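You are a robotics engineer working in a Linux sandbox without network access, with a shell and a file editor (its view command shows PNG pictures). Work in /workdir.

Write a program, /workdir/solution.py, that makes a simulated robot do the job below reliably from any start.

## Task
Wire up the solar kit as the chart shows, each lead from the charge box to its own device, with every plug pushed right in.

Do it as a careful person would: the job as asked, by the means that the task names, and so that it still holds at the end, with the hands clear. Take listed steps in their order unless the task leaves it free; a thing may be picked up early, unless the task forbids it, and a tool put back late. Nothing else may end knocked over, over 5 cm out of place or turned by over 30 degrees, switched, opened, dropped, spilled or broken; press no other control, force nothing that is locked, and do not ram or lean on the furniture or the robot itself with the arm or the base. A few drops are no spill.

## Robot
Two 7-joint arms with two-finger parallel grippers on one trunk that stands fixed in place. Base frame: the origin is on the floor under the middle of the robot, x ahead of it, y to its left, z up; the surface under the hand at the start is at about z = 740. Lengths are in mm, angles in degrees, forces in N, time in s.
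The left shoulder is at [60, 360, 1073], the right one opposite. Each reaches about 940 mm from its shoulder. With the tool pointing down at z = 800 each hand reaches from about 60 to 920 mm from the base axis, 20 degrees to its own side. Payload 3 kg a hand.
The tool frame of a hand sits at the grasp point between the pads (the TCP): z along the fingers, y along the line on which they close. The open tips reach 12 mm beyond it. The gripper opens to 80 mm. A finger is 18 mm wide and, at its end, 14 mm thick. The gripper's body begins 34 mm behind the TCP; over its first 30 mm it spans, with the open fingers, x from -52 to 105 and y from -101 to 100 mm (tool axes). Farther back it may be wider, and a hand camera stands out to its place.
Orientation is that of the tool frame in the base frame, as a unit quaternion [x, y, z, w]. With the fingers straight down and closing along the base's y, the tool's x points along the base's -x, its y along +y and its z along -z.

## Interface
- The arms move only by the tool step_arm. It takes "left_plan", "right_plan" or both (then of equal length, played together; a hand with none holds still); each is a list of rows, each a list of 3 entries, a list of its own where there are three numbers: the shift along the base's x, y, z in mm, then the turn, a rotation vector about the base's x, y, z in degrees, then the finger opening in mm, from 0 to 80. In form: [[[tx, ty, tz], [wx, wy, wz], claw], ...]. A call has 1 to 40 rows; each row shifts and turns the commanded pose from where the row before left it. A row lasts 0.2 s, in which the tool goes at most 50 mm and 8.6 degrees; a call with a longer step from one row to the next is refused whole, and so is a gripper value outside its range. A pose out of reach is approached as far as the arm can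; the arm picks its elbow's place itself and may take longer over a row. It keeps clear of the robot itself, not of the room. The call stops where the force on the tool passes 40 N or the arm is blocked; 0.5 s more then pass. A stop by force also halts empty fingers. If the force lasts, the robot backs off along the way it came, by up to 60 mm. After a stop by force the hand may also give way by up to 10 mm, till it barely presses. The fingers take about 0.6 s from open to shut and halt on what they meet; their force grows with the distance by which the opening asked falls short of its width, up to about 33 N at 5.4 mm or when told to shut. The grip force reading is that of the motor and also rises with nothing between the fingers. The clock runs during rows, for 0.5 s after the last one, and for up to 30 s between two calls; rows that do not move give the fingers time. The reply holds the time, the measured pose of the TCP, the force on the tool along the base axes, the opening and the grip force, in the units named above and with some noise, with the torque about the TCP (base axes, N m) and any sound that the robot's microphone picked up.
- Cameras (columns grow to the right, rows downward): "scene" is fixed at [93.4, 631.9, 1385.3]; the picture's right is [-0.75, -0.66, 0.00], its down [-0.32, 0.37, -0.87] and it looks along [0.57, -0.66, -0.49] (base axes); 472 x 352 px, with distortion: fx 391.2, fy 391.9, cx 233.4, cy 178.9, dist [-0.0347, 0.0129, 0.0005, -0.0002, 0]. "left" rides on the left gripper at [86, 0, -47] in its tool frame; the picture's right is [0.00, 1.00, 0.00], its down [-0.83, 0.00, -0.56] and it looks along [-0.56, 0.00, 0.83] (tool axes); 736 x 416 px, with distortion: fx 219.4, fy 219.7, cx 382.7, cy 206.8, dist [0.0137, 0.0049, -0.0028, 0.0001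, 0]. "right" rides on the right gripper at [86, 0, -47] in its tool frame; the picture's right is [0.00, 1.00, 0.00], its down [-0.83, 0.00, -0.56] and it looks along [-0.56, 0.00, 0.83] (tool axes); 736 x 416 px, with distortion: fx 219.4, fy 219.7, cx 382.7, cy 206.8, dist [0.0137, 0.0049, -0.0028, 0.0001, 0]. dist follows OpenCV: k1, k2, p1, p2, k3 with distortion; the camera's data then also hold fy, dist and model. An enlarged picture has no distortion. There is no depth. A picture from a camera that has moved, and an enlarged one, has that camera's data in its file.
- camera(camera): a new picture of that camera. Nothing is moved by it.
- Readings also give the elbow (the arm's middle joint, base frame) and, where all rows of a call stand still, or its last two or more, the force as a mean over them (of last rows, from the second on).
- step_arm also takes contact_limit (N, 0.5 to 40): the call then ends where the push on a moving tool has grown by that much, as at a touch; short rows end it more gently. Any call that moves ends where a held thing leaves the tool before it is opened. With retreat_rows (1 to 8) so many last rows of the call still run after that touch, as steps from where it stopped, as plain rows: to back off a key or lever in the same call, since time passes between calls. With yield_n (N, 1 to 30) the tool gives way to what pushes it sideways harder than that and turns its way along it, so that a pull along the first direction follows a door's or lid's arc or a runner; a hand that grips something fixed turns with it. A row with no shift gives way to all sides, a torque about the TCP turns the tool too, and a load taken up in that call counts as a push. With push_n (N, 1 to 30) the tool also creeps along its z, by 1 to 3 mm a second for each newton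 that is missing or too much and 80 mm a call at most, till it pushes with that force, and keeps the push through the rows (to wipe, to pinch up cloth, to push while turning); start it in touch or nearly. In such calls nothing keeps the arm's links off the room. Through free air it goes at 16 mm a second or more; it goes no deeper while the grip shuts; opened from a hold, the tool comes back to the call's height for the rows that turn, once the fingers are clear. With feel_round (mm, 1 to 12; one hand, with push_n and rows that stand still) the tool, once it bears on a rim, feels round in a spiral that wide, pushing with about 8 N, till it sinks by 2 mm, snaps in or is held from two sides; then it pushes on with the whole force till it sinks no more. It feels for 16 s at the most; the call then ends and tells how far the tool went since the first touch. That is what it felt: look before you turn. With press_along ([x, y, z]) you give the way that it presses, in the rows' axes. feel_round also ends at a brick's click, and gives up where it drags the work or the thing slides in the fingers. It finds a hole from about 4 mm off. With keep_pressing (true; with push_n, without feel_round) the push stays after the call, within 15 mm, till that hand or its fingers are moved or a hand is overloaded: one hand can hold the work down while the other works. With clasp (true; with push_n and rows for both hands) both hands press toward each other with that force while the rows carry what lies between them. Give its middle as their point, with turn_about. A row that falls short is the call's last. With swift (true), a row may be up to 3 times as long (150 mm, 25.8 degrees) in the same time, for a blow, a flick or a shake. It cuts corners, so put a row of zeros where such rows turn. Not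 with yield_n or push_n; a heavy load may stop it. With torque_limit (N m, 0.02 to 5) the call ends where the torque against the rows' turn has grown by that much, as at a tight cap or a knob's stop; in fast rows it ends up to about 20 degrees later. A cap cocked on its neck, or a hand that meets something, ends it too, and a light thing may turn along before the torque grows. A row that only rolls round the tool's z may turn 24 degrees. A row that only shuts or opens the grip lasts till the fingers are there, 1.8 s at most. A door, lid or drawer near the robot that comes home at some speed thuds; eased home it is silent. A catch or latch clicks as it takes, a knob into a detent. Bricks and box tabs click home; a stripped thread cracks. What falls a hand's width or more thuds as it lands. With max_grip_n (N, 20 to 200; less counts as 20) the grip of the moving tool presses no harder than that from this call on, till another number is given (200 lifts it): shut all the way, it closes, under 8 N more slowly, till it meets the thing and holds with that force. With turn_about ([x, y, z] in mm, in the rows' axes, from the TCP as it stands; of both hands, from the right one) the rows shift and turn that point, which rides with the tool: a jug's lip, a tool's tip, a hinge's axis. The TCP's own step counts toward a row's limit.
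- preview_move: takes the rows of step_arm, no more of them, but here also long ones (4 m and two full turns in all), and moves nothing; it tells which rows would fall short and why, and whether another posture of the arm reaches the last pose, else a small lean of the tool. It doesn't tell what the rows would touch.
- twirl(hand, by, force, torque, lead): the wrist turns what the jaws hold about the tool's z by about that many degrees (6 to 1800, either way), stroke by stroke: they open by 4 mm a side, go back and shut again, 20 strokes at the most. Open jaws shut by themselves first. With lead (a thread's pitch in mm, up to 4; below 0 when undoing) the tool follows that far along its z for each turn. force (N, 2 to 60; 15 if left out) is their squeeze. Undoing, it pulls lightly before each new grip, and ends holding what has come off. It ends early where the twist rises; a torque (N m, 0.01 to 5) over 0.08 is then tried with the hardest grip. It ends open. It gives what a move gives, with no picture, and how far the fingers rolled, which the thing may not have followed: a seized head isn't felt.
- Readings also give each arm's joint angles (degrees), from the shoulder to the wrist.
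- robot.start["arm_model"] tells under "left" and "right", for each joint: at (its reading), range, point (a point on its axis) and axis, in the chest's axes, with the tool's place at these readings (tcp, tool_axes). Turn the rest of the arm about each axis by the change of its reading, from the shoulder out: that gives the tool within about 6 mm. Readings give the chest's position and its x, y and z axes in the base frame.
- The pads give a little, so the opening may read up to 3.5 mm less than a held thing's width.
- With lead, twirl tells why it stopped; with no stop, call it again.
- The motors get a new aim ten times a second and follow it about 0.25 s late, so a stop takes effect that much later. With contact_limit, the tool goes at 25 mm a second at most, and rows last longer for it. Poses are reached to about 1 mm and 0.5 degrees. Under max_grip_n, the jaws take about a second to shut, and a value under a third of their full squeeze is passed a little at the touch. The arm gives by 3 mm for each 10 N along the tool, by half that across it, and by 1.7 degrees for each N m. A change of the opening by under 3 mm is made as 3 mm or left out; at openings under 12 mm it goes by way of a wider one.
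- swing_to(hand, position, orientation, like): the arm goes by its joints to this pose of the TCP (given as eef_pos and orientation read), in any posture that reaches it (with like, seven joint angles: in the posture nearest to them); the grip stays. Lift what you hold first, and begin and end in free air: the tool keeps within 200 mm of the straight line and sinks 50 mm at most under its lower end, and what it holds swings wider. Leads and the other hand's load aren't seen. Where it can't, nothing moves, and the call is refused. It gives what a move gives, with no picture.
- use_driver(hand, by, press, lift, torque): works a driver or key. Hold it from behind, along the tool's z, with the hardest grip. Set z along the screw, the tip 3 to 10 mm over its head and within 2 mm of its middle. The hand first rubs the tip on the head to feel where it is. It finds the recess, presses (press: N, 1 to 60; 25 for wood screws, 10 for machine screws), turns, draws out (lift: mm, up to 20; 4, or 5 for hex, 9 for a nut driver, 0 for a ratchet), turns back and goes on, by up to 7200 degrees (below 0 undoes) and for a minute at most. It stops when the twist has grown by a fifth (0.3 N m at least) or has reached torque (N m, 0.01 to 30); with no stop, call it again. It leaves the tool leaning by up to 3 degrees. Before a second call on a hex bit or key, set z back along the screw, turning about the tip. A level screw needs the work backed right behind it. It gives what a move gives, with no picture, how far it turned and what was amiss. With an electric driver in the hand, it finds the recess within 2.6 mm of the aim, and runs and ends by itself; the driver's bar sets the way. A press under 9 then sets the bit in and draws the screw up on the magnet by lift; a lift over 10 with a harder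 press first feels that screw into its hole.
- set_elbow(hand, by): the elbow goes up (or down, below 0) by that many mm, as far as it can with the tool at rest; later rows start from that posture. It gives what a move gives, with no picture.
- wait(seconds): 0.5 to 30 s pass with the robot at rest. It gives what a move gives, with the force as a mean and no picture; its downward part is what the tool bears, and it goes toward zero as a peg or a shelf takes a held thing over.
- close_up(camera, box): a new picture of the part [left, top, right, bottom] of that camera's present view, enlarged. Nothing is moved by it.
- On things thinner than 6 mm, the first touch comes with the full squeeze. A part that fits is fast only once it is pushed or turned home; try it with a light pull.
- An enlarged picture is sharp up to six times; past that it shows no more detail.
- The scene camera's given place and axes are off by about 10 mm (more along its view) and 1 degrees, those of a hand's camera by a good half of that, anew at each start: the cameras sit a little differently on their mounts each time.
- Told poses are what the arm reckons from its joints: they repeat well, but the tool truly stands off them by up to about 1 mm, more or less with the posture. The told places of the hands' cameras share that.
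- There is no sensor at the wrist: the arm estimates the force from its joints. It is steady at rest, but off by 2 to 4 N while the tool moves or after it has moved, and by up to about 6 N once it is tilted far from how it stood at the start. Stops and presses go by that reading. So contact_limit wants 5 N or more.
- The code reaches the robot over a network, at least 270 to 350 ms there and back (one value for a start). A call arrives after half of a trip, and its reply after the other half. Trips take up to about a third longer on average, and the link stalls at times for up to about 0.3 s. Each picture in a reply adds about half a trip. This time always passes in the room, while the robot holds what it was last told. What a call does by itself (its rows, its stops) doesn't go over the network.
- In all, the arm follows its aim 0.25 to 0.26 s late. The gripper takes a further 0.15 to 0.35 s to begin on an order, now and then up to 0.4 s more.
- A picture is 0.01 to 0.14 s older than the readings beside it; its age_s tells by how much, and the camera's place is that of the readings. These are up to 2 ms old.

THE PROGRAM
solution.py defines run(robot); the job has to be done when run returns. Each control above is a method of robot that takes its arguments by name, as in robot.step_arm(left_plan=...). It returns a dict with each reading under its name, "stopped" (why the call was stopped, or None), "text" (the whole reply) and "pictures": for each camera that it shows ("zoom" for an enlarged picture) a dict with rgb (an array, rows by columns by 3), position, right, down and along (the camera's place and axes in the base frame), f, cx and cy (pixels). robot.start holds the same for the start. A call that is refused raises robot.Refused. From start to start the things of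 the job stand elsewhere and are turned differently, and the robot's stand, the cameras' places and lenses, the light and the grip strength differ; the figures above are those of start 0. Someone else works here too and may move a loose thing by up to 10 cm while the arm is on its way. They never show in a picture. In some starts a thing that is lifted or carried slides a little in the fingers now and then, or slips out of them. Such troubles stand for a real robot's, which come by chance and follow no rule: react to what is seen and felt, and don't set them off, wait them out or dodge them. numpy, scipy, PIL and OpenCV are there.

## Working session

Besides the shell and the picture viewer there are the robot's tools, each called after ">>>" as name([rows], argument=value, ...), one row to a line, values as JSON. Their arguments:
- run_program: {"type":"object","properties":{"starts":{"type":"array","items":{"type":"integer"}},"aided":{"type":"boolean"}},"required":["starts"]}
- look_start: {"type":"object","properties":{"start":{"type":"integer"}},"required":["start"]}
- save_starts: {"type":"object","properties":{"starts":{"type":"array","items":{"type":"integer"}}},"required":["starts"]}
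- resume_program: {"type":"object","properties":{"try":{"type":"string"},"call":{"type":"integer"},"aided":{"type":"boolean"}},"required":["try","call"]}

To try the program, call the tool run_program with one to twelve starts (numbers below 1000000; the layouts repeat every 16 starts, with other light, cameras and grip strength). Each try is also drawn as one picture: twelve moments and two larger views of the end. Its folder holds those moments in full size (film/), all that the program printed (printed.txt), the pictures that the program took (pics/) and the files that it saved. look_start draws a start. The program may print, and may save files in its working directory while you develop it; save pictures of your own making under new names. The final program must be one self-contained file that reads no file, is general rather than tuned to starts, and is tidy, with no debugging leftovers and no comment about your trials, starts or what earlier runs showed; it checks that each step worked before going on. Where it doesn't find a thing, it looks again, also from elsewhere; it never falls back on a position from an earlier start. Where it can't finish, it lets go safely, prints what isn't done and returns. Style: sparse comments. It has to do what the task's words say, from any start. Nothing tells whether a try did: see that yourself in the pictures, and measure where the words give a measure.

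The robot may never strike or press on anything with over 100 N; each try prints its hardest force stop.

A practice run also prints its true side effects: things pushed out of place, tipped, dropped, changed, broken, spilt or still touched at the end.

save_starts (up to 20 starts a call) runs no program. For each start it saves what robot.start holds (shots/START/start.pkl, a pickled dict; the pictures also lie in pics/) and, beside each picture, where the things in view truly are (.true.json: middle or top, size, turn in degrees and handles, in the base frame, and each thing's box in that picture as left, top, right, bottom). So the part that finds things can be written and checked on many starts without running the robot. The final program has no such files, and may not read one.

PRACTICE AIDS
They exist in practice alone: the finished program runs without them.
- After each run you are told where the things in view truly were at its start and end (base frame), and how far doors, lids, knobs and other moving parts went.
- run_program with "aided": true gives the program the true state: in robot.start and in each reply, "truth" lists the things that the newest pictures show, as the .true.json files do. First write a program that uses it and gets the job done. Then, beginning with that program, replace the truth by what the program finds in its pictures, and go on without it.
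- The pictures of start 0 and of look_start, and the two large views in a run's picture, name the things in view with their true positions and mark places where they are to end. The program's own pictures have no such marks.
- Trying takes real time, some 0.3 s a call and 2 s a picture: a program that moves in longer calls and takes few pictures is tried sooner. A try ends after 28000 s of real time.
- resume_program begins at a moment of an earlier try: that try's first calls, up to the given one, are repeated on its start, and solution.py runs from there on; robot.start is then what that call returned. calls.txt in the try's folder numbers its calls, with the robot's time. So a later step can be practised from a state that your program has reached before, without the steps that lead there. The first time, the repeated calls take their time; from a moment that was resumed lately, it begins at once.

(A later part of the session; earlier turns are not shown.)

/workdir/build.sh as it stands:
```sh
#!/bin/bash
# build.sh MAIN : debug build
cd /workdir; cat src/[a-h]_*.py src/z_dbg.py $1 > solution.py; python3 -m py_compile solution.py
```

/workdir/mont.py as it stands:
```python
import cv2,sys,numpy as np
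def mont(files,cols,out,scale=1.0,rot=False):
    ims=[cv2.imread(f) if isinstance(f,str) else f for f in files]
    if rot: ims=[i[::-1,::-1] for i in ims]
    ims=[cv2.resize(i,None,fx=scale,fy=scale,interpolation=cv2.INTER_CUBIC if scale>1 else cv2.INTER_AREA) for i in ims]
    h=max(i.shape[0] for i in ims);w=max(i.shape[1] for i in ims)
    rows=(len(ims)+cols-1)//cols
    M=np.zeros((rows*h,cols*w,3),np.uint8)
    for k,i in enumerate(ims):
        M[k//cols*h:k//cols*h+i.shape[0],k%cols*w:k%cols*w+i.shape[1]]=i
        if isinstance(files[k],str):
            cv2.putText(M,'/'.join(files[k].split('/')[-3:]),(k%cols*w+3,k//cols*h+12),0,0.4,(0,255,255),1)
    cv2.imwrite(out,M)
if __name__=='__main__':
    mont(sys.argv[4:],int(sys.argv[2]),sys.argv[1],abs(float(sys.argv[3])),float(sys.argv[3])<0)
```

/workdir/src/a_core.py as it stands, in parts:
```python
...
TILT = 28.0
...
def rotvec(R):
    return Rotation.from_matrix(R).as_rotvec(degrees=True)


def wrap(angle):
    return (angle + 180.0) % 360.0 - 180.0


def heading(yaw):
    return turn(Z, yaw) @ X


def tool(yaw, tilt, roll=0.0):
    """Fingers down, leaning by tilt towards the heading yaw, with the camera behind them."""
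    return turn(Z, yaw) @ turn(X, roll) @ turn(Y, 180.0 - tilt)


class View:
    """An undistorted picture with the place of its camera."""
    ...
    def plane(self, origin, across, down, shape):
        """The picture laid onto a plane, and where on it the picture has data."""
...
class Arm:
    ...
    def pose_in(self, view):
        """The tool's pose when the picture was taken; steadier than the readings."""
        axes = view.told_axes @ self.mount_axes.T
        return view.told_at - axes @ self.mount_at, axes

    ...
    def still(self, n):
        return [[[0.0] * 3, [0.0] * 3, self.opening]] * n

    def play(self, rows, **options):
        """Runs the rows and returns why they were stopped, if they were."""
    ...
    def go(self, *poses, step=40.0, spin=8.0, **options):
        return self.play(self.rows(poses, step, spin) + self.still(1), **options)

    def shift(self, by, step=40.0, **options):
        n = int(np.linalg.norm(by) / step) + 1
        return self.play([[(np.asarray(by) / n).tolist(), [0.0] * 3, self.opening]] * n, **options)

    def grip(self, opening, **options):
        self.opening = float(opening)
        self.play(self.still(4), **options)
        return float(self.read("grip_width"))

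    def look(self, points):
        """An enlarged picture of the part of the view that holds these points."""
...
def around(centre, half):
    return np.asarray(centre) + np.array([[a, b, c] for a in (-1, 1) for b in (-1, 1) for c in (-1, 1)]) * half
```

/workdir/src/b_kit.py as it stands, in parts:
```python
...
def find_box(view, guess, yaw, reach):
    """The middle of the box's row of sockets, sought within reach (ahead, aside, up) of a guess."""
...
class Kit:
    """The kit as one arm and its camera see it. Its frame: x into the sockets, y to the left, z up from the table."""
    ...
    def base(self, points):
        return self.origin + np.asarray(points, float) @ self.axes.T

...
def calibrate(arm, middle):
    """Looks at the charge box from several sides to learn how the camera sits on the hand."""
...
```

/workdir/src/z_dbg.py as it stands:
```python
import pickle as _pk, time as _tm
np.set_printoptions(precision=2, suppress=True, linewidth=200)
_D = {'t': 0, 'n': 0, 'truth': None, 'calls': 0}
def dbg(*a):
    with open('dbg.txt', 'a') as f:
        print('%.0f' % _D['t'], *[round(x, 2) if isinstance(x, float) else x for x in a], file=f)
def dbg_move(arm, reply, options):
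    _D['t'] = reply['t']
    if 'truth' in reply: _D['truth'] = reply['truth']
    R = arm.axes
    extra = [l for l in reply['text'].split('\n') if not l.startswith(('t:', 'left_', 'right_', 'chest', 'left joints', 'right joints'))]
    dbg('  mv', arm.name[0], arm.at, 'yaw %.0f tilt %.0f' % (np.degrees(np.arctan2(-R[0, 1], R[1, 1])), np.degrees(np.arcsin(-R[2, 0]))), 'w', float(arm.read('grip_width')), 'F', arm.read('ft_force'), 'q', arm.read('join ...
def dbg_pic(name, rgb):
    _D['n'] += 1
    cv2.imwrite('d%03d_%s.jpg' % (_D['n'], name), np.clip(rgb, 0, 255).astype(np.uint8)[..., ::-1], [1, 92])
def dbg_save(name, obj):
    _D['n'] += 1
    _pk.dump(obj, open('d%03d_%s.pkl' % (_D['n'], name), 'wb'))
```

View /workdir/v/a.png

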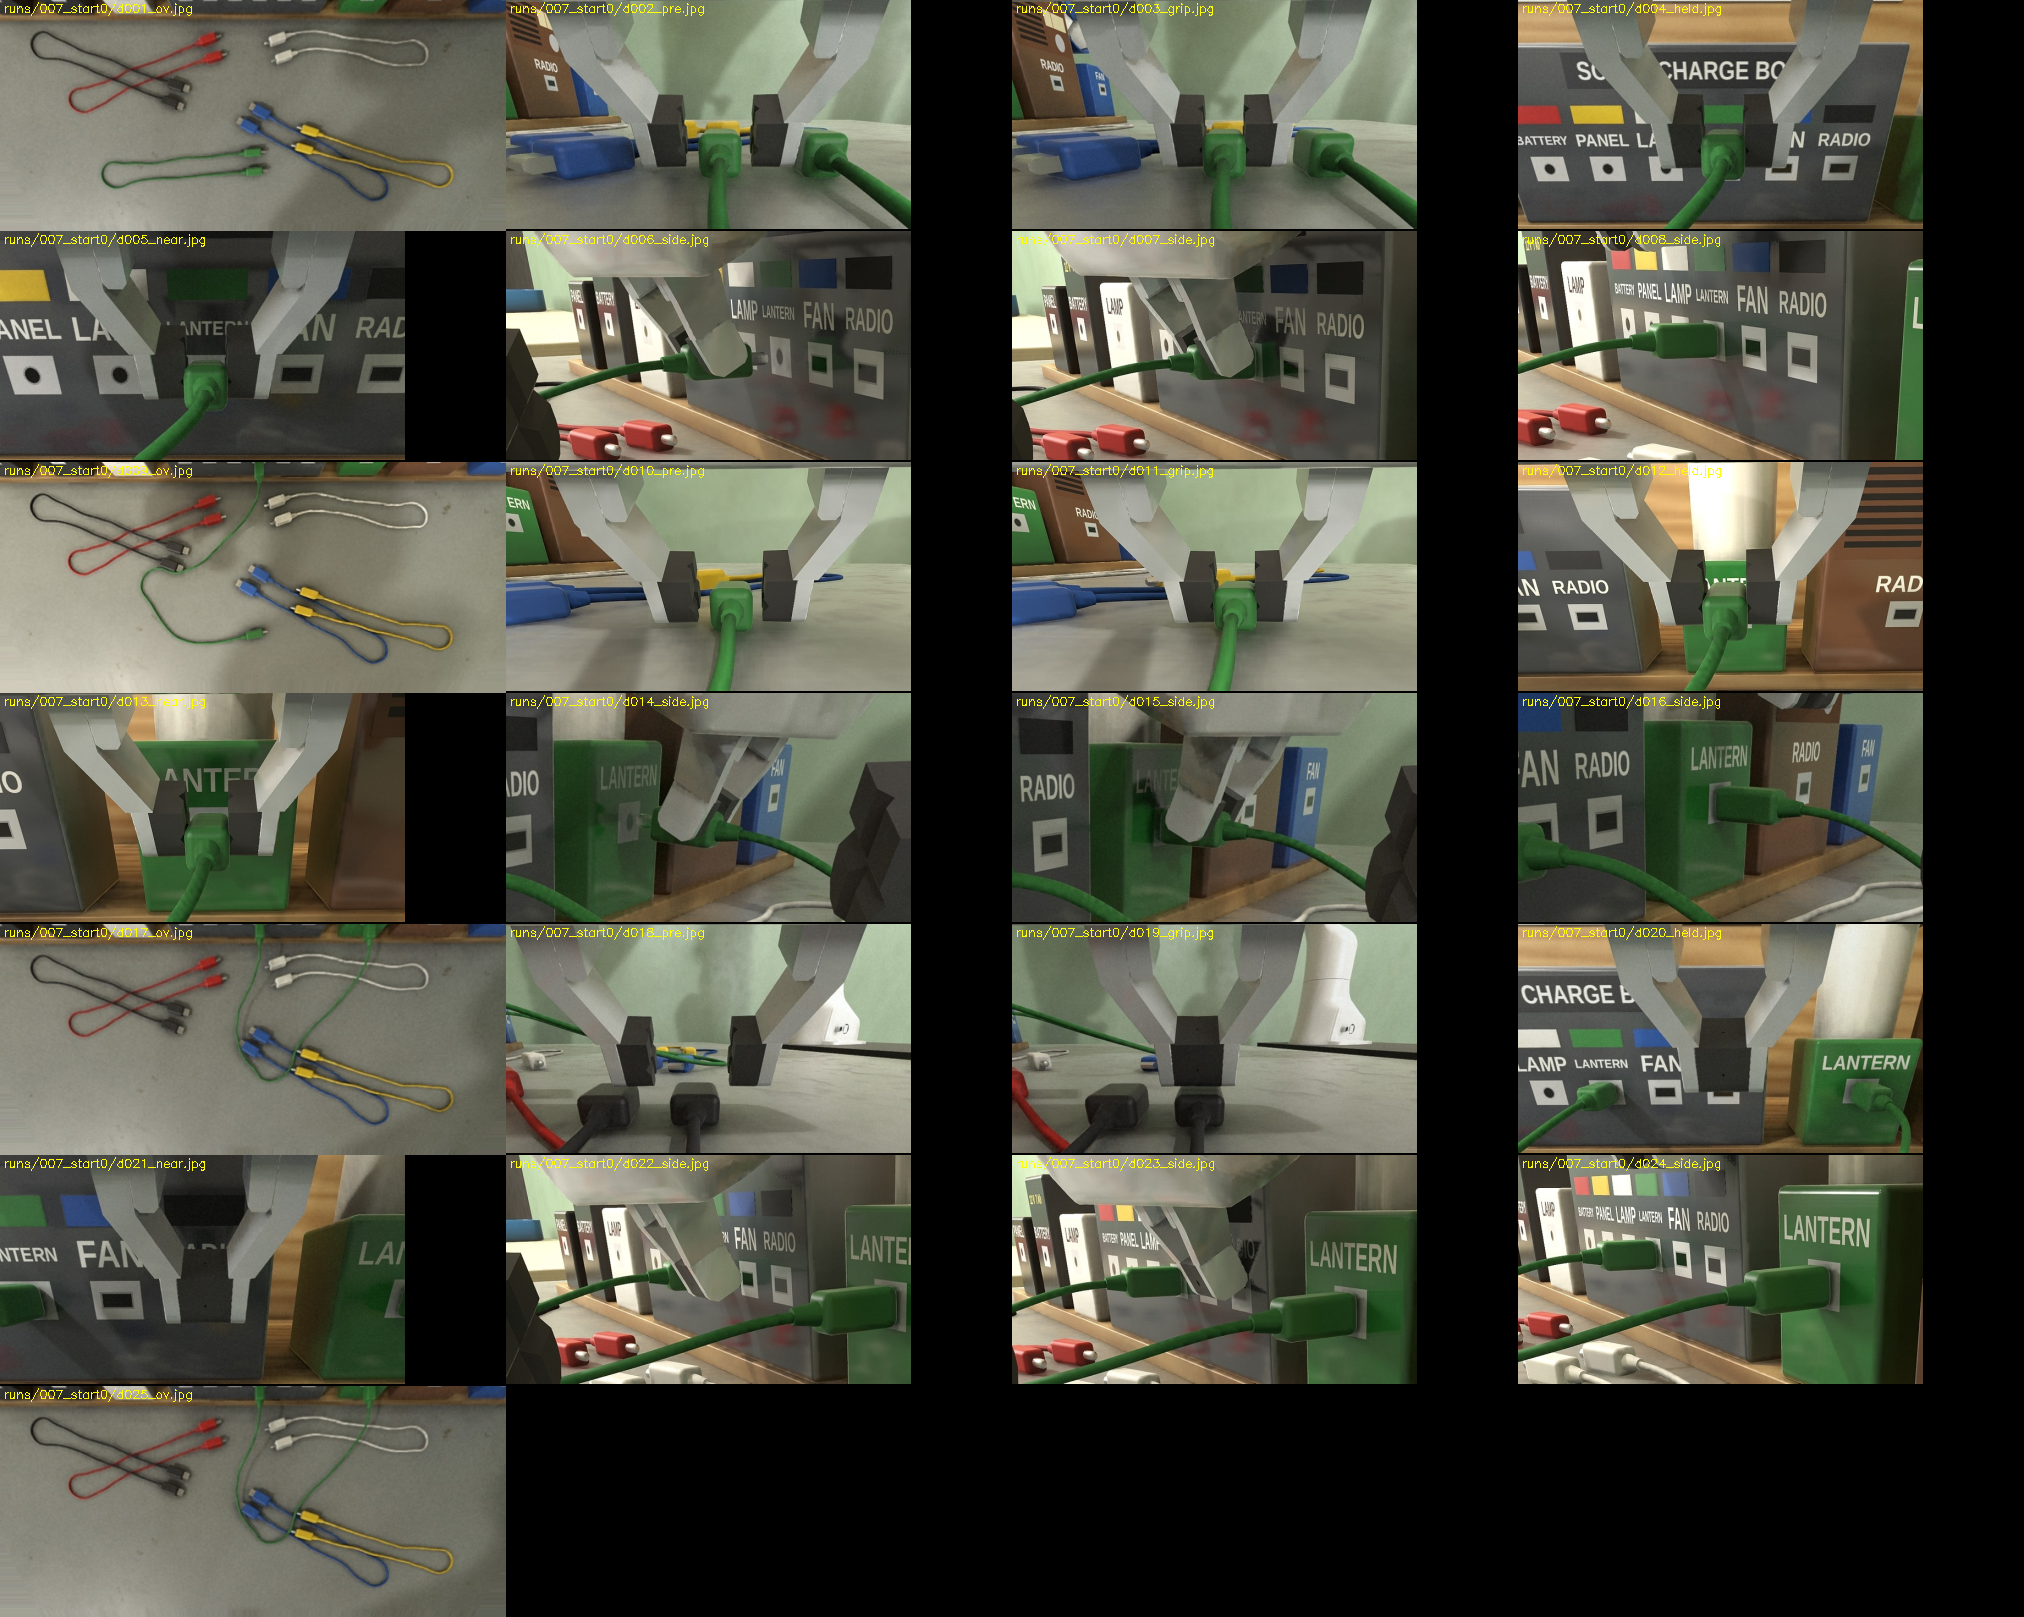

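```bash
cd /workdir
cat > src/x2.py <<'E'
def run(robot):
    rd = dict(robot.start); L, Rt = Arm(robot, 'left', rd), Arm(robot, 'right', rd)
    home = lambda a: a.go(([480, 380 * a.side, 1000], tool(0, 0)))
    home(L); home(Rt)
    L.mount_error = np.array([-1.9, 0.77, -5.77, 0.94, 0.14, 0.12]); kit = Kit(np.array([770.2, 70.45, 792.23]), 0)
    out = {}
    for x in (400, 470, 560):
        for y in (-200, -50, 100, 300):
            for yaw in range(-180, 181, 45):
                R = tool(yaw, TILT)
                rows = [[(np.array([x, y, 880]) - L.at).tolist(), [0, 0, yaw], 30], [[0, 0, -60], rotvec(R @ tool(yaw, 0).T).tolist(), 30], [[0, 0, -64], [0, 0, 0], 30]]
                r = robot.preview_move(left_plan=rows); r.pop('truth', 0); out[x, y, yaw] = r
    dbg_save('prev', out)
    a = L
    def overview(c=(660, 130, 740)):
        a.go(([640, c[1], 930], tool(0, 0))); v = a.look(around(c, (110, 200, 0))); dbg_pic('ov', v.plane(np.array([780, c[1] + 200, 745.]), -Y / 1.5, -X / 1.5, (330, 600))[0])
        dbg([(t['name'][:3], t['centre'], wrap(t['yaw'] + 90), t['tilt']) for t in _D['truth'] if t['name'] in ('red plug', 'white plug', 'black plug')])
    def plug(colour, idx):
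        t = [t for t in _D['truth'] if t['name'] == colour + ' plug'][idx]
        return np.array(t['centre']), wrap(t['yaw'] + 90), t['size']
    def rake(colour, idx, by, back):
        c, yaw, _ = plug(colour, idx); p = c - heading(yaw) * back + X * 8; p[2] = 757; R = tool(0, 30); a.opening = 0
        a.go((p + [-30, 0, 70], R), (p + Z * 25, R)); a.go((p, R), contact_limit=10); a.shift([-by, 0, 0], step=8); a.shift([5, 0, 40])
        overview((660, c[1], 740))
    def do(colour, y, idx, dz=0, dy=0):
        c, yaw, size = plug(colour, idx)
        g = c - heading(yaw) * 9; g[2] = kit.origin[2] + 15.5
        a.opening = size[0] + 9
        a.go((g + Z * 120, tool(yaw, TILT)), (g + Z * 30, tool(yaw, TILT)))
        a.go((g, tool(yaw, TILT)), contact_limit=10, step=5)
        if a.grip(0) < 10: a.shift(Z * 100); return
        v = a.look(around(a.at - Z * 8, (15, 15, 15))); dbg_pic('grip', v.rgb[::-1, ::-1]); dbg_save('grip', (v.__dict__, a.pose_in(v)))
        a.shift(Z * 60, step=15)
        s = kit.base([0, y + dy, 52 + dz]); R = tool(0, TILT); off = np.array([-34, 0, 15.5 - size[1] / 2])
        a.go((s + off - X * 90 + Z * 20, R), step=20, spin=6)
        v = a.look(around(a.at - Z * 8, (15, 15, 15))); dbg_pic('held', v.rgb[::-1, ::-1]); dbg_save('held', (v.__dict__, a.pose_in(v)))
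        a.go((s + off - X * 5, R), step=15)
        a.shift(X * 16, step=1.5, contact_limit=6)
        a.play(a.still(10), push_n=25, press_along=[1, 0, 0], feel_round=4)
        a.shift(-X * 2, step=1); a.play(a.still(3)); a.shift(X * 2, step=1)
        a.grip(size[0] + 7)
        a.shift([-15, 0, 40], step=15); a.shift([-80, 0, 60])
        overview()
    overview()
    do('black', -100, 0)
    do('black', -60, 1, 2, 2)
    rake('red', 0, 45, 32)
    rake('white', 0, 45, 25)
    rake('white', 1, 50, 32)
    rake('red', 1, 70, 15)
E
./build.sh src/x2.py
```

```text
(no output)
```

>>> run_program(starts=[0], aided=true)

```text
start 0: the program ran to its end; ended at 99 s after 144 calls; force stops 0; side effects: none; picture: runs/008_start0/film.png
truly, at the start (base frame, mm): yellow lead middle [502.0, -186.0, 743.0]; yellow plug middle [529.0, -32.0, 747.0], turned -17.0 degrees; yellow plug middle [561.0, -42.0, 747.0], turned -19.0 degrees; red lead middle [657.0, 281.0, 743.0]; red plug middle [695.0, 131.0, 747.0], turned -164.0 degrees; red plug middle [727.0, 141.0, 747.0], turned -160.0 degrees; white lead middle [715.0, -141.0, 742.0]; white plug middle [695.0, 4.0, 747.0], turned 20.0 degrees; white plug middle [727.0, 16.0, 747.0], turned 20.0 degrees; green lead middle [492.0, 214.0, 743.0]; green plug middle [488.0, 58.0, 747.0], turned -175.0 degrees; green plug middle [522.0, 61.0, 747.0], turned -175.0 degrees; black lead middle [686.0, 349.0, 744.0]; black plug middle [614.0, 210.0, 746.0], turned 159.0 degrees; black plug middle [645.0, 200.0, 746.0], turned 162.0 degrees; blue lead middle [507.0, -79.0, 742.0]
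truly, at the end (base frame, mm): yellow lead middle [502.0, -186.0, 743.0]; yellow plug middle [529.0, -32.0, 747.0], turned -17.0 degrees; yellow plug middle [560.0, -42.0, 747.0], turned -20.0 degrees; red lead middle [657.0, 280.0, 743.0]; red plug middle [685.0, 128.0, 747.0], turned -167.0 degrees; red plug middle [726.0, 140.0, 747.0], turned -161.0 degrees; white lead middle [689.0, -139.0, 742.0]; white plug middle [656.0, 7.0, 747.0], turned 17.0 degrees; white plug middle [684.0, 19.0, 747.0], turned 15.0 degrees; green lead middle [492.0, 214.0, 743.0]; green plug middle [488.0, 58.0, 747.0], turned -175.0 degrees; green plug middle [522.0, 61.0, 747.0], turned -175.0 degrees; black lead middle [686.0, 349.0, 744.0]; black plug middle [619.0, 208.0, 746.0], turned 161.0 degrees; black plug middle [642.0, 200.0, 746.0], turned 159.0 degrees; blue lead middle [507.0, -79.0, 742.0]
```

```bash
cd /workdir; cat runs/008_start0/dbg.txt | sed 's/ q \[[^]]*\]//; s/; the commanded pose.*//' | cut -c1-330 | head -34; grep "^[0-9]* \[" runs/008_start0/dbg.txt | tail -4;  python3 mont.py v/a.png 3 0.8 runs/008_start0/d*.jpg; python3 - <<'E'
import pickle,glob,collections,re
o=pickle.load(open(glob.glob('/workdir/runs/008_start0/d*prev.pkl')[0],'rb'))
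k=collections.OrderedDict()
for key,r in o.items(): k.setdefault(re.sub(r'[-\d.]+','#',r['text']),[]).append(key)
for i,(t,v) in enumerate(k.items()):
    if i<4: print(i,len(v),o[v[0]])
for x in (400,470,560):
    for y in (-200,-50,100,300): print(x,y,[[i for i,v in enumerate(k.values()) if (x,y,w) in v][0] for w in range(-180,181,45)])
E
```

```text
2   mv l [ 479.9  379.9 1000.7] yaw -0 tilt -0 w 80.0 F [-0.7  2.4  1.4] 
5   mv r [ 479.6 -379.4  999.7] yaw -0 tilt -0 w 80.0 F [ 1.1  0.2 -0.4] 
39   mv l [640.7 130.5 929.4] yaw -0 tilt -0 w 80.0 F [-1.8  1.2 -0.7] 
39 [('red', [695.0, 131.0, 747.0], -74.0, 90), ('red', [727.0, 141.0, 747.0], -70.0, 90), ('whi', [695.0, 4.0, 747.0], 110.0, 90), ('whi', [727.0, 16.0, 747.0], 110.0, 90), ('bla', [614.0, 210.0, 746.0], -111.0, 90), ('bla', [645.0, 200.0, 746.0], -108.0, 90)]
44   mv l [615.9 218.8 786. ] yaw -111 tilt 28 w 27.5 F [-0.7  2.8  2.2] 
46   mv l [617.9 219.1 766.7] yaw -111 tilt 28 w 27.5 F [0.1 3.1 1.5] stopped in row 7 (left hand): the force on the tool changed by as much as was asked
48   mv l [617.1 218.1 766.9] yaw -111 tilt 28 w 0.0 F [-1.4  2.5  0.7] 
50   mv l [617.  218.2 866.2] yaw -111 tilt 28 w 0.0 F [-1.2  2.3  2.2] 
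52   mv l [645.2 208.5 785.6] yaw -111 tilt 28 w 27.0 F [-0.2  2.3  3.3] 
54   mv l [645.6 208.6 766.8] yaw -111 tilt 28 w 27.0 F [-0.4  2.9  3.8] stopped in row 6 (left hand): the force on the tool changed by as much as was asked
56   mv l [645.6 208.6 767. ] yaw -111 tilt 28 w 0.0 F [-0.8  2.9  2.6] 
57   mv l [645.6 208.2 866.5] yaw -111 tilt 28 w 0.0 F [-0.8  2.9  3.3] 
62   mv l [693.4 163.  782.3] yaw 0 tilt 30 w 0.0 F [-3.9  1.1  1. ] 
64   mv l [694.8 161.8 763.5] yaw -0 tilt 30 w 0.0 F [-1.2 -0.3 -0.8] stopped in row 2 (left hand): the force on the tool changed by as much as was asked
66   mv l [650.3 162.3 764.8] yaw -0 tilt 30 w 0.0 F [ 0.5  0.3 -0.8] 
67   mv l [654.9 162.3 803.9] yaw -0 tilt 30 w 0.0 F [-0.7  0.8  0.5] 
68   mv l [639.8 130.9 930.1] yaw 0 tilt 0 w 0.0 F [0.7 1.7 1.1] 
68 [('red', [686.0, 128.0, 747.0], -76.0, 90), ('red', [727.0, 141.0, 747.0], -70.0, 90), ('whi', [695.0, 4.0, 747.0], 110.0, 90), ('whi', [727.0, 16.0, 747.0], 110.0, 90), ('bla', [619.0, 208.0, 746.0], -109.0, 90), ('bla', [642.0, 200.0, 746.0], -111.0, 90)]
71   mv l [711.8 -19.6 782.4] yaw -0 tilt 30 w 0.0 F [-1.4  0.2  2.3] 
73   mv l [711.8 -19.1 756.6] yaw -0 tilt 30 w 0.0 F [-3.1 -1.1  1.8] 
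75   mv l [667.6 -19.4 758.6] yaw -0 tilt 30 w 0.0 F [1.  0.4 4.5] 
77   mv l [671.1 -19.5 796.9] yaw -0 tilt 30 w 0.0 F [-1.4  0.8  0.3] 
78   mv l [640.7   3.6 930.5] yaw 0 tilt 0 w 0.0 F [-0.4  0.3 -0.3] 
78 [('red', [686.0, 128.0, 747.0], -76.0, 90), ('red', [727.0, 141.0, 747.0], -70.0, 90), ('whi', [656.0, 7.0, 747.0], 107.0, 90), ('whi', [727.0, 16.0, 747.0], 110.0, 90), ('bla', [619.0, 208.0, 746.0], -109.0, 90), ('bla', [642.0, 200.0, 746.0], -111.0, 90)]
81   mv l [745.7 -14.1 781.6] yaw -0 tilt 30 w 0.0 F [-1.8  1.4  0.3] 
83   mv l [745.7 -13.4 756.7] yaw 0 tilt 30 w 0.0 F [-1.4 -0.3  1.8] 
85   mv l [696.3 -13.7 756.7] yaw 0 tilt 30 w 0.0 F [-1.3  0.7  3.3] 
87   mv l [701.1 -13.5 796.8] yaw -0 tilt 30 w 0.0 F [-0.3  0.9 -1.4] 
88   mv l [640.1  16.2 930.5] yaw 0 tilt 0 w 0.0 F [-1.2  0.5  0.6] 
88 [('red', [686.0, 128.0, 747.0], -76.0, 90), ('red', [727.0, 141.0, 747.0], -70.0, 90), ('whi', [656.0, 7.0, 747.0], 107.0, 90), ('whi', [684.0, 19.0, 747.0], 105.0, 90), ('bla', [619.0, 208.0, 746.0], -109.0, 90), ('bla', [642.0, 200.0, 746.0], -111.0, 90)]
91   mv l [729.9 155.1 781. ] yaw 0 tilt 30 w 0.0 F [-0.6 -0.2  0.8] 
93   mv l [730.9 154.8 769.1] yaw -0 tilt 30 w 0.0 F [-1.5 -1.1  2.2] stopped in row 1 (left hand): the force on the tool changed by as much as was asked
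96   mv l [660.6 155.2 768.6] yaw -0 tilt 30 w 0.0 F [ 0.4 -0.1  0.4] 
97   mv l [665.3 155.4 808.3] yaw -0 tilt 30 w 0.0 F [-3.   0.3  0.2] 
68 [('red', [686.0, 128.0, 747.0], -76.0, 90), ('red', [727.0, 141.0, 747.0], -70.0, 90), ('whi', [695.0, 4.0, 747.0], 110.0, 90), ('whi', [727.0, 16.0, 747.0], 110.0, 90), ('bla', [619.0, 208.0, 746.0], -109.0, 90), ('bla', [642.0, 200.0, 746.0], -111.0, 90)]
78 [('red', [686.0, 128.0, 747.0], -76.0, 90), ('red', [727.0, 141.0, 747.0], -70.0, 90), ('whi', [656.0, 7.0, 747.0], 107.0, 90), ('whi', [727.0, 16.0, 747.0], 110.0, 90), ('bla', [619.0, 208.0, 746.0], -109.0, 90), ('bla', [642.0, 200.0, 746.0], -111.0, 90)]
88 [('red', [686.0, 128.0, 747.0], -76.0, 90), ('red', [727.0, 141.0, 747.0], -70.0, 90), ('whi', [656.0, 7.0, 747.0], 107.0, 90), ('whi', [684.0, 19.0, 747.0], 105.0, 90), ('bla', [619.0, 208.0, 746.0], -109.0, 90), ('bla', [642.0, 200.0, 746.0], -111.0, 90)]
99 [('red', [685.0, 128.0, 747.0], -77.0, 90), ('red', [726.0, 140.0, 747.0], -71.0, 90), ('whi', [656.0, 7.0, 747.0], 107.0, 90), ('whi', [684.0, 19.0, 747.0], 105.0, 90), ('bla', [619.0, 208.0, 746.0], -109.0, 90), ('bla', [642.0, 200.0, 746.0], -111.0, 90)]
0 82 {'stopped': None, 'text': 'every row is in reach', 'every row is in reach': '', 'pictures': {}}
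1 3 {'stopped': None, 'text': 'left hand would fall short: row 2, 3 (row 2: joint 2, 7 at its end (1 is at the shoulder); short by 15.0 mm and 7.0 degrees; another posture of the arm reaches the last pose)', 'left hand would fall short': 'row 2, 3 (row 2: joint 2, 7 at its end (1 is at the shoulder); short by 15.0 mm and 7.0 degrees; another posture of the arm reaches the last pose)', 'pictures': {}}
2 12 {'stopped': None, 'text': 'left hand would fall short: row 1, 2, 3 (row 1: joint 7 at its end (1 is at the shoulder); short by 107.0 mm and 24.0 degrees; another posture of the arm reaches the last pose)', 'left hand would fall short': 'row 1, 2, 3 (row 1: joint 7 at its end (1 is at the shoulder); short by 107.0 mm and 24.0 degrees; another posture of the arm reaches the last pose)', 'pictures': {}}
3 5 {'stopped': None, 'text': 'left hand would fall short: row 1, 2, 3 (row 1: joint 2, 7 at its end (1 is at the shoulder); short by 16.0 mm and 17.0 degrees; another posture of the arm reaches the last pose)', 'left hand would fall short': 'row 1, 2, 3 (row 1: joint 2, 7 at its end (1 is at the shoulder); short by 16.0 mm and 17.0 degrees; another posture of the arm reaches the last pose)', 'pictures': {}}
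400 -200 [0, 0, 0, 0, 0, 0, 1, 2, 2]
400 -50 [0, 0, 0, 0, 0, 0, 0, 2, 2]
400 100 [0, 0, 0, 0, 0, 0, 0, 2, 2]
400 300 [0, 0, 0, 0, 0, 0, 0, 0, 3]
470 -200 [0, 0, 0, 0, 0, 0, 4, 2, 3]
470 -50 [0, 0, 0, 0, 0, 0, 0, 2, 3]
470 100 [0, 0, 0, 0, 0, 0, 0, 1, 3]
470 300 [0, 0, 0, 0, 0, 0, 0, 0, 2]
560 -200 [5, 0, 0, 0, 0, 6, 4, 7, 7]
560 -50 [0, 0, 0, 0, 0, 0, 0, 2, 2]
560 100 [0, 0, 0, 0, 0, 0, 0, 1, 2]
560 300 [0, 0, 0, 0, 0, 0, 0, 0, 3]
```

View /workdir/v/a.png

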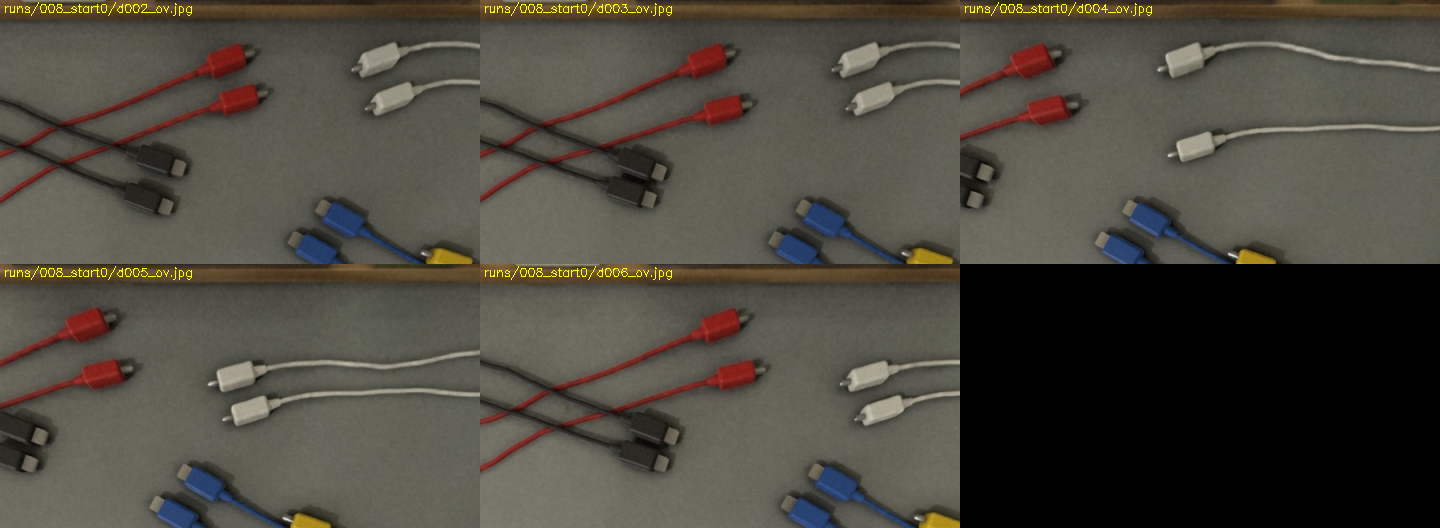

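```bash
cd /workdir
cat > src/x3.py <<'E'
def survey_views(arm, kit, y=0.0):
    views = []
    arm.opening = 80.0
    camera = arm.mount_at + arm.mount_axes @ arm.mount_error[:3]
    to_tips = np.degrees(np.arctan2(camera[0] - 9, 12 - camera[2]))
    for eye in ((-400, y, 320), (-240, y - 130 * arm.side, 330), (-240, y + 130 * arm.side, 330)):
        R = tool(kit.yaw, np.degrees(np.arctan2(-eye[0], eye[2] - 20)) - to_tips)
        arm.go((kit.base(eye) - R @ camera, R))
        views.append(arm.look(kit.base(around((-185, y, 10), (185, 250, 10)))))
    return views
def run(robot):
    rd = dict(robot.start); L, Rt = Arm(robot, 'left', rd), Arm(robot, 'right', rd)
    mid = find_box(View(robot.start['pictures']['left'], np.zeros(6)), np.array([750., 0, 790]), 0, (100, 200, 40))
    home = lambda a: a.go(([480, 420 * a.side, 1000], tool(0, 0)))
    home(L)
    for a in (Rt, L):
        kit = calibrate(a, mid)
        V = survey_views(a, kit)
        dbg_save('survey', ([v.__dict__ for v in V], kit.__dict__, _D['truth']))
        home(a)
E
./build.sh src/x3.py
```

```text
(no output)
```

>>> run_program(starts=[18,22,24,28,31,39], aided=true)

```text
start 18: the program ran to its end; ended at 73 s after 47 calls; force stops 0; side effects: none; picture: runs/009_start18/film.png
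truly, at the start (base frame, mm): yellow lead middle [627.0, -221.0, 745.0]; yellow plug middle [526.0, -100.0, 747.0], turned 30.0 degrees; yellow plug middle [557.0, -85.0, 747.0], turned 28.0 degrees; red lead middle [655.0, 178.0, 743.0]; red plug middle [630.0, 30.0, 747.0], turned -175.0 degrees; red plug middle [665.0, 19.0, 747.0], turned -179.0 degrees; white lead middle [677.0, -185.0, 745.0]; white plug middle [701.0, -32.0, 747.0], turned -15.0 degrees; white plug middle [734.0, -40.0, 747.0], turned -18.0 degrees; green lead middle [545.0, 313.0, 743.0]; green plug middle [514.0, 157.0, 747.0], turned 172.0 degrees; green plug middle [550.0, 162.0, 747.0], turned -179.0 degrees; black lead middle [613.0, 285.0, 742.0]; black plug middle [606.0, 122.0, 746.0], turned -173.0 degrees; black plug middle [656.0, 144.0, 746.0], turned 174.0 degrees; blue lead middle [627.0, -225.0, 744.0]
truly, at the end (base frame, mm): yellow lead middle [627.0, -221.0, 745.0]; yellow plug middle [526.0, -100.0, 747.0], turned 30.0 degrees; yellow plug middle [557.0, -85.0, 747.0], turned 28.0 degrees; red lead middle [655.0, 178.0, 743.0]; red plug middle [630.0, 30.0, 747.0], turned -175.0 degrees; red plug middle [665.0, 19.0, 747.0], turned -179.0 degrees; white lead middle [677.0, -185.0, 745.0]; white plug middle [701.0, -32.0, 747.0], turned -15.0 degrees; white plug middle [734.0, -40.0, 747.0], turned -18.0 degrees; green lead middle [545.0, 313.0, 743.0]; green plug middle [514.0, 157.0, 747.0], turned 172.0 degrees; green plug middle [550.0, 162.0, 747.0], turned -179.0 degrees; black lead middle [613.0, 285.0, 742.0]; black plug middle [606.0, 122.0, 746.0], turned -173.0 degrees; black plug middle [656.0, 144.0, 746.0], turned 174.0 degrees; blue lead middle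 [627.0, -225.0, 744.0]

start 22: the program ran to its end; ended at 73 s after 47 calls; force stops 0; side effects: none; picture: runs/009_start22/film.png
truly, at the start (base frame, mm): yellow lead middle [505.0, -307.0, 743.0]; yellow plug middle [541.0, -156.0, 747.0], turned -20.0 degrees; yellow plug middle [573.0, -167.0, 747.0], turned -20.0 degrees; red lead middle [654.0, 269.0, 743.0]; red plug middle [679.0, 117.0, 747.0], turned -167.0 degrees; red plug middle [713.0, 123.0, 747.0], turned -167.0 degrees; white lead middle [699.0, -264.0, 743.0]; white plug middle [661.0, -113.0, 747.0], turned 8.0 degrees; white plug middle [695.0, -109.0, 747.0], turned 8.0 degrees; green lead middle [517.0, 276.0, 743.0]; green plug middle [524.0, 120.0, 747.0], turned -171.0 degrees; green plug middle [557.0, 125.0, 747.0], turned -171.0 degrees; black lead middle [600.0, 281.0, 743.0]; black plug middle [603.0, 124.0, 746.0], turned -175.0 degrees; black plug middle [636.0, 131.0, 746.0], turned -173.0 degrees; blue lead middle [635.0, -156.0, 742.0]
truly, at the end (base frame, mm): yellow lead middle [505.0, -307.0, 743.0]; yellow plug middle [541.0, -156.0, 747.0], turned -20.0 degrees; yellow plug middle [573.0, -167.0, 747.0], turned -20.0 degrees; red lead middle [654.0, 269.0, 743.0]; red plug middle [679.0, 117.0, 747.0], turned -167.0 degrees; red plug middle [713.0, 123.0, 747.0], turned -167.0 degrees; white lead middle [699.0, -264.0, 743.0]; white plug middle [661.0, -113.0, 747.0], turned 8.0 degrees; white plug middle [695.0, -109.0, 747.0], turned 8.0 degrees; green lead middle [517.0, 276.0, 743.0]; green plug middle [524.0, 120.0, 747.0], turned -171.0 degrees; green plug middle [557.0, 125.0, 747.0], turned -171.0 degrees; black lead middle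 [600.0, 281.0, 743.0]; black plug middle [603.0, 124.0, 746.0], turned -175.0 degrees; black plug middle [636.0, 131.0, 746.0], turned -173.0 degrees; blue lead middle [635.0, -156.0, 742.0]

start 24: the program ran to its end; ended at 75 s after 47 calls; force stops 0; side effects: none; picture: runs/009_start24/film.png
truly, at the start (base frame, mm): yellow lead middle [571.0, -316.0, 743.0]; yellow plug middle [495.0, -180.0, 747.0], turned 23.0 degrees; yellow plug middle [526.0, -167.0, 747.0], turned 23.0 degrees; red lead middle [623.0, 208.0, 744.0]; red plug middle [640.0, 52.0, 748.0], turned -171.0 degrees; red plug middle [669.0, 61.0, 747.0], turned -168.0 degrees; white lead middle [673.0, -329.0, 743.0]; white plug middle [630.0, -182.0, 747.0], turned 14.0 degrees; white plug middle [663.0, -174.0, 747.0], turned 14.0 degrees; green lead middle [542.0, 68.0, 744.0]; green plug middle [435.0, -46.0, 747.0], turned 143.0 degrees; green plug middle [463.0, -66.0, 747.0], turned 143.0 degrees; black lead middle [640.0, 135.0, 743.0]; black plug middle [625.0, -20.0, 746.0], turned -180.0 degrees; black plug middle [659.0, -19.0, 746.0], turned -179.0 degrees; blue lead middle [638.0, -240.0, 742.0]
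truly, at the end (base frame, mm): yellow lead middle [571.0, -316.0, 743.0]; yellow plug middle [495.0, -180.0, 747.0], turned 23.0 degrees; yellow plug middle [526.0, -167.0, 747.0], turned 23.0 degrees; red lead middle [623.0, 208.0, 744.0]; red plug middle [640.0, 52.0, 748.0], turned -171.0 degrees; red plug middle [669.0, 61.0, 747.0], turned -168.0 degrees; white lead middle [673.0, -329.0, 743.0]; white plug middle [630.0, -182.0, 747.0], turned 14.0 degrees; white plug middle [663.0, -174.0, 747.0], turned 14.0 degrees; green lead middle [542.0, 68.0, 744.0]; green plug middle [435.0, -46.0, 747.0], turned 143.0 degrees; green plug middle [463.0, -66.0, 747.0], turned 143.0 degrees; black lead middle [640.0, 135.0, 743.0]; black plug middle [625.0, -20.0, 746.0], turned -180.0 degrees; black plug middle [659.0, -19.0, 746.0], turned -179.0 degrees; blue lead middle [638.0, -240.0, 742.0]

start 28: the program ran to its end; ended at 76 s after 47 calls; force stops 0; side effects: none; picture: runs/009_start28/film.png
truly, at the start (base frame, mm): yellow lead middle [590.0, -316.0, 745.0]; yellow plug middle [496.0, -193.0, 747.0], turned 24.0 degrees; yellow plug middle [526.0, -174.0, 747.0], turned 32.0 degrees; red lead middle [699.0, 203.0, 742.0]; red plug middle [679.0, 53.0, 747.0], turned 167.0 degrees; red plug middle [713.0, 45.0, 747.0], turned 167.0 degrees; white lead middle [653.0, -300.0, 743.0]; white plug middle [694.0, -150.0, 747.0], turned -22.0 degrees; white plug middle [726.0, -162.0, 747.0], turned -22.0 degrees; green lead middle [509.0, 69.0, 743.0]; green plug middle [506.0, -87.0, 747.0], turned -175.0 degrees; green plug middle [540.0, -84.0, 747.0], turned -175.0 degrees; black lead middle [635.0, 130.0, 742.0]; black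 plug middle [644.0, -19.0, 746.0], turned 176.0 degrees; black plug middle [678.0, -21.0, 746.0], turned 176.0 degrees; blue lead middle [541.0, -238.0, 742.0]
truly, at the end (base frame, mm): yellow lead middle [590.0, -316.0, 745.0]; yellow plug middle [496.0, -193.0, 747.0], turned 24.0 degrees; yellow plug middle [526.0, -174.0, 747.0], turned 32.0 degrees; red lead middle [699.0, 203.0, 742.0]; red plug middle [679.0, 53.0, 747.0], turned 167.0 degrees; red plug middle [713.0, 45.0, 747.0], turned 167.0 degrees; white lead middle [653.0, -300.0, 743.0]; white plug middle [694.0, -150.0, 747.0], turned -22.0 degrees; white plug middle [726.0, -162.0, 747.0], turned -22.0 degrees; green lead middle [509.0, 69.0, 743.0]; green plug middle [506.0, -87.0, 747.0], turned -175.0 degrees; green plug middle [540.0, -84.0, 747.0], turned -175.0 degrees; black lead middle [635.0, 130.0, 742.0]; black plug middle [644.0, -19.0, 746.0], turned 176.0 degrees; black plug middle [678.0, -21.0, 746.0], turned 176.0 degrees; blue lead middle [541.0, -238.0, 742.0]

start 31: the program ran to its end; ended at 78 s after 47 calls; force stops 0; side effects: none; picture: runs/009_start31/film.png
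truly, at the start (base frame, mm): yellow lead middle [600.0, -296.0, 743.0]; yellow plug middle [505.0, -173.0, 747.0], turned 31.0 degrees; yellow plug middle [534.0, -155.0, 747.0], turned 31.0 degrees; red lead middle [705.0, 229.0, 743.0]; red plug middle [704.0, 74.0, 747.0], turned -174.0 degrees; red plug middle [737.0, 77.0, 747.0], turned -174.0 degrees; white lead middle [698.0, -199.0, 742.0]; white plug middle [673.0, -49.0, 747.0], turned 1.0 degrees; white plug middle [707.0, -49.0, 747.0], turned 1.0 degrees; green lead middle [514.0, 208.0, 743.0]; green plug middle [545.0, 56.0, 747.0], turned -162.0 degrees; green plug middle [577.0, 66.0, 747.0], turned -162.0 degrees; black lead middle [652.0, 4.0, 745.0]; black plug middle [682.0, -120.0, 746.0], turned 158.0 degrees; black plug middle [713.0, -133.0, 746.0], turned 158.0 degrees; blue lead middle [507.0, -184.0, 744.0]
truly, at the end (base frame, mm): yellow lead middle [600.0, -296.0, 743.0]; yellow plug middle [505.0, -173.0, 747.0], turned 31.0 degrees; yellow plug middle [534.0, -155.0, 747.0], turned 31.0 degrees; red lead middle [705.0, 229.0, 743.0]; red plug middle [704.0, 74.0, 747.0], turned -174.0 degrees; red plug middle [737.0, 77.0, 747.0], turned -174.0 degrees; white lead middle [698.0, -199.0, 742.0]; white plug middle [673.0, -49.0, 747.0], turned 1.0 degrees; white plug middle [707.0, -49.0, 747.0], turned 1.0 degrees; green lead middle [514.0, 208.0, 743.0]; green plug middle [545.0, 56.0, 747.0], turned -162.0 degrees; green plug middle [577.0, 66.0, 747.0], turned -162.0 degrees; black lead middle [652.0, 4.0, 745.0]; black plug middle [682.0, -120.0, 746.0], turned 158.0 degrees; black plug middle [713.0, -133.0, 746.0], turned 158.0 degrees; blue lead middle [507.0, -184.0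, 744.0]

start 39: the program ran to its end; ended at 77 s after 47 calls; force stops 0; side effects: none; picture: runs/009_start39/film.png
truly, at the start (base frame, mm): yellow lead middle [567.0, -163.0, 743.0]; yellow plug middle [528.0, -12.0, 747.0], turned 8.0 degrees; yellow plug middle [562.0, -7.0, 747.0], turned 8.0 degrees; red lead middle [718.0, 324.0, 743.0]; red plug middle [700.0, 169.0, 747.0], turned 180.0 degrees; red plug middle [734.0, 169.0, 747.0], turned 180.0 degrees; white lead middle [680.0, -125.0, 742.0]; white plug middle [683.0, 33.0, 747.0], turned -23.0 degrees; white plug middle [714.0, 19.0, 747.0], turned -23.0 degrees; green lead middle [484.0, 382.0, 743.0]; green plug middle [548.0, 240.0, 747.0], turned -149.0 degrees; green plug middle [577.0, 257.0, 747.0], turned -149.0 degrees; black lead middle [600.0, 269.0, 742.0]; black plug middle [587.0, 117.0, 746.0], turned -144.0 degrees; black plug middle [614.0, 137.0, 746.0], turned -144.0 degrees; blue lead middle [641.0, -199.0, 742.0]
truly, at the end (base frame, mm): yellow lead middle [567.0, -163.0, 743.0]; yellow plug middle [528.0, -12.0, 747.0], turned 8.0 degrees; yellow plug middle [562.0, -7.0, 747.0], turned 8.0 degrees; red lead middle [718.0, 324.0, 743.0]; red plug middle [700.0, 169.0, 747.0], turned 180.0 degrees; red plug middle [734.0, 169.0, 747.0], turned 180.0 degrees; white lead middle [680.0, -125.0, 742.0]; white plug middle [683.0, 33.0, 747.0], turned -23.0 degrees; white plug middle [714.0, 19.0, 747.0], turned -23.0 degrees; green lead middle [484.0, 382.0, 743.0]; green plug middle [548.0, 240.0, 747.0], turned -149.0 degrees; green plug middle [577.0, 257.0, 747.0], turned -149.0 degrees; black lead middle [600.0, 269.0, 742.0]; black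 plug middle [587.0, 117.0, 746.0], turned -144.0 degrees; black plug middle [614.0, 137.0, 746.0], turned -144.0 degrees; blue lead middle [641.0, -199.0, 742.0]
```

```bash
cd /workdir; grep -h calib runs/009*/dbg.txt; grep -h stopped runs/009*/dbg.txt | cut -c1-200; ls -l --time-style=full-iso runs/009*/dbg.txt | cut -c38-; python3 - <<'E'
import pickle,glob
from mont import mont
F=sorted(glob.glob('runs/009*/d*survey.pkl'))
mont([pickle.load(open(f,'rb'))[0][i%3]['rgb'][...,::-1].copy() for i,f in enumerate(F)],3,'v/a.png',0.85,True)
E
```

```text
25 calib right [6, 6, 6, 6, 6, 6, 6, 6] [ 0.26 -7.63  6.23 -0.37  0.29  0.08] [769.59  20.03 790.72] -0.18 0.1
61 calib left [6, 6, 6, 6, 6, 6, 6, 6] [ 1.75 -0.57 -9.42 -0.05 -0.52 -0.05] [769.32  19.73 790.88] -0.13 0.25
25 calib right [6, 6, 6, 6, 6, 6, 6, 6] [-7.53 -1.57  7.04  0.2   0.28  0.4 ] [769.3   21.24 790.84] 0.06 0.12
61 calib left [6, 6, 6, 6, 6, 6, 6, 6] [ 1.27  0.37 -2.51  0.11 -0.78  0.25] [769.97  20.08 792.06] 0.06 0.12
26 calib right [6, 6, 6, 6, 6, 6, 6, 6] [ 6.1   1.15 -7.17  0.62 -0.16  0.12] [720.66 -30.07 791.26] -0.23 0.14
63 calib left [6, 6, 6, 6, 6, 6, 6, 6] [ 0.18 -0.43  2.14  0.09  0.11  0.12] [719.72 -30.54 791.39] -0.09 0.11
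27 calib right [6, 6, 6, 6, 6, 6, 6, 6] [-2.89 -4.61 -6.18  0.05  0.13  0.  ] [769.24 -80.51 790.93] -0.04 0.05
63 calib left [6, 6, 6, 6, 6, 6, 6, 6] [-4.22  1.4   3.7   0.11  0.01 -0.26] [769.71 -80.34 791.62] 0.03 0.09
26 calib right [6, 6, 6, 6, 6, 6, 6, 6] [-1.71  6.21 -4.86 -0.26  0.06  0.11] [770.81 -80.77 791.4 ] -0.08 0.11
64 calib left [6, 6, 6, 6, 6, 6, 6, 6] [ 0.43  4.42 -2.7   0.04 -0.58 -0.26] [769.57 -80.34 791.45] -0.0 0.09
26 calib right [6, 6, 6, 6, 6, 6, 6, 6] [-5.85 -4.01 -2.01 -0.37 -0.28 -0.4 ] [768.99  68.53 790.33] -0.08 0.14
64 calib left [6, 6, 6, 6, 6, 6, 6, 6] [-2.61  2.1   9.63  0.37 -0.3   0.2 ] [769.43  69.56 791.03] 0.1 0.12
-31 13:40:55.727956666 +0000 runs/009_start18/dbg.txt
-31 13:40:54.545783792 +0000 runs/009_start22/dbg.txt
-31 13:40:56.651956700 +0000 runs/009_start24/dbg.txt
-31 13:41:12.740254628 +0000 runs/009_start28/dbg.txt
-31 13:41:13.268822086 +0000 runs/009_start31/dbg.txt
-31 13:40:56.728205422 +0000 runs/009_start39/dbg.txt
```

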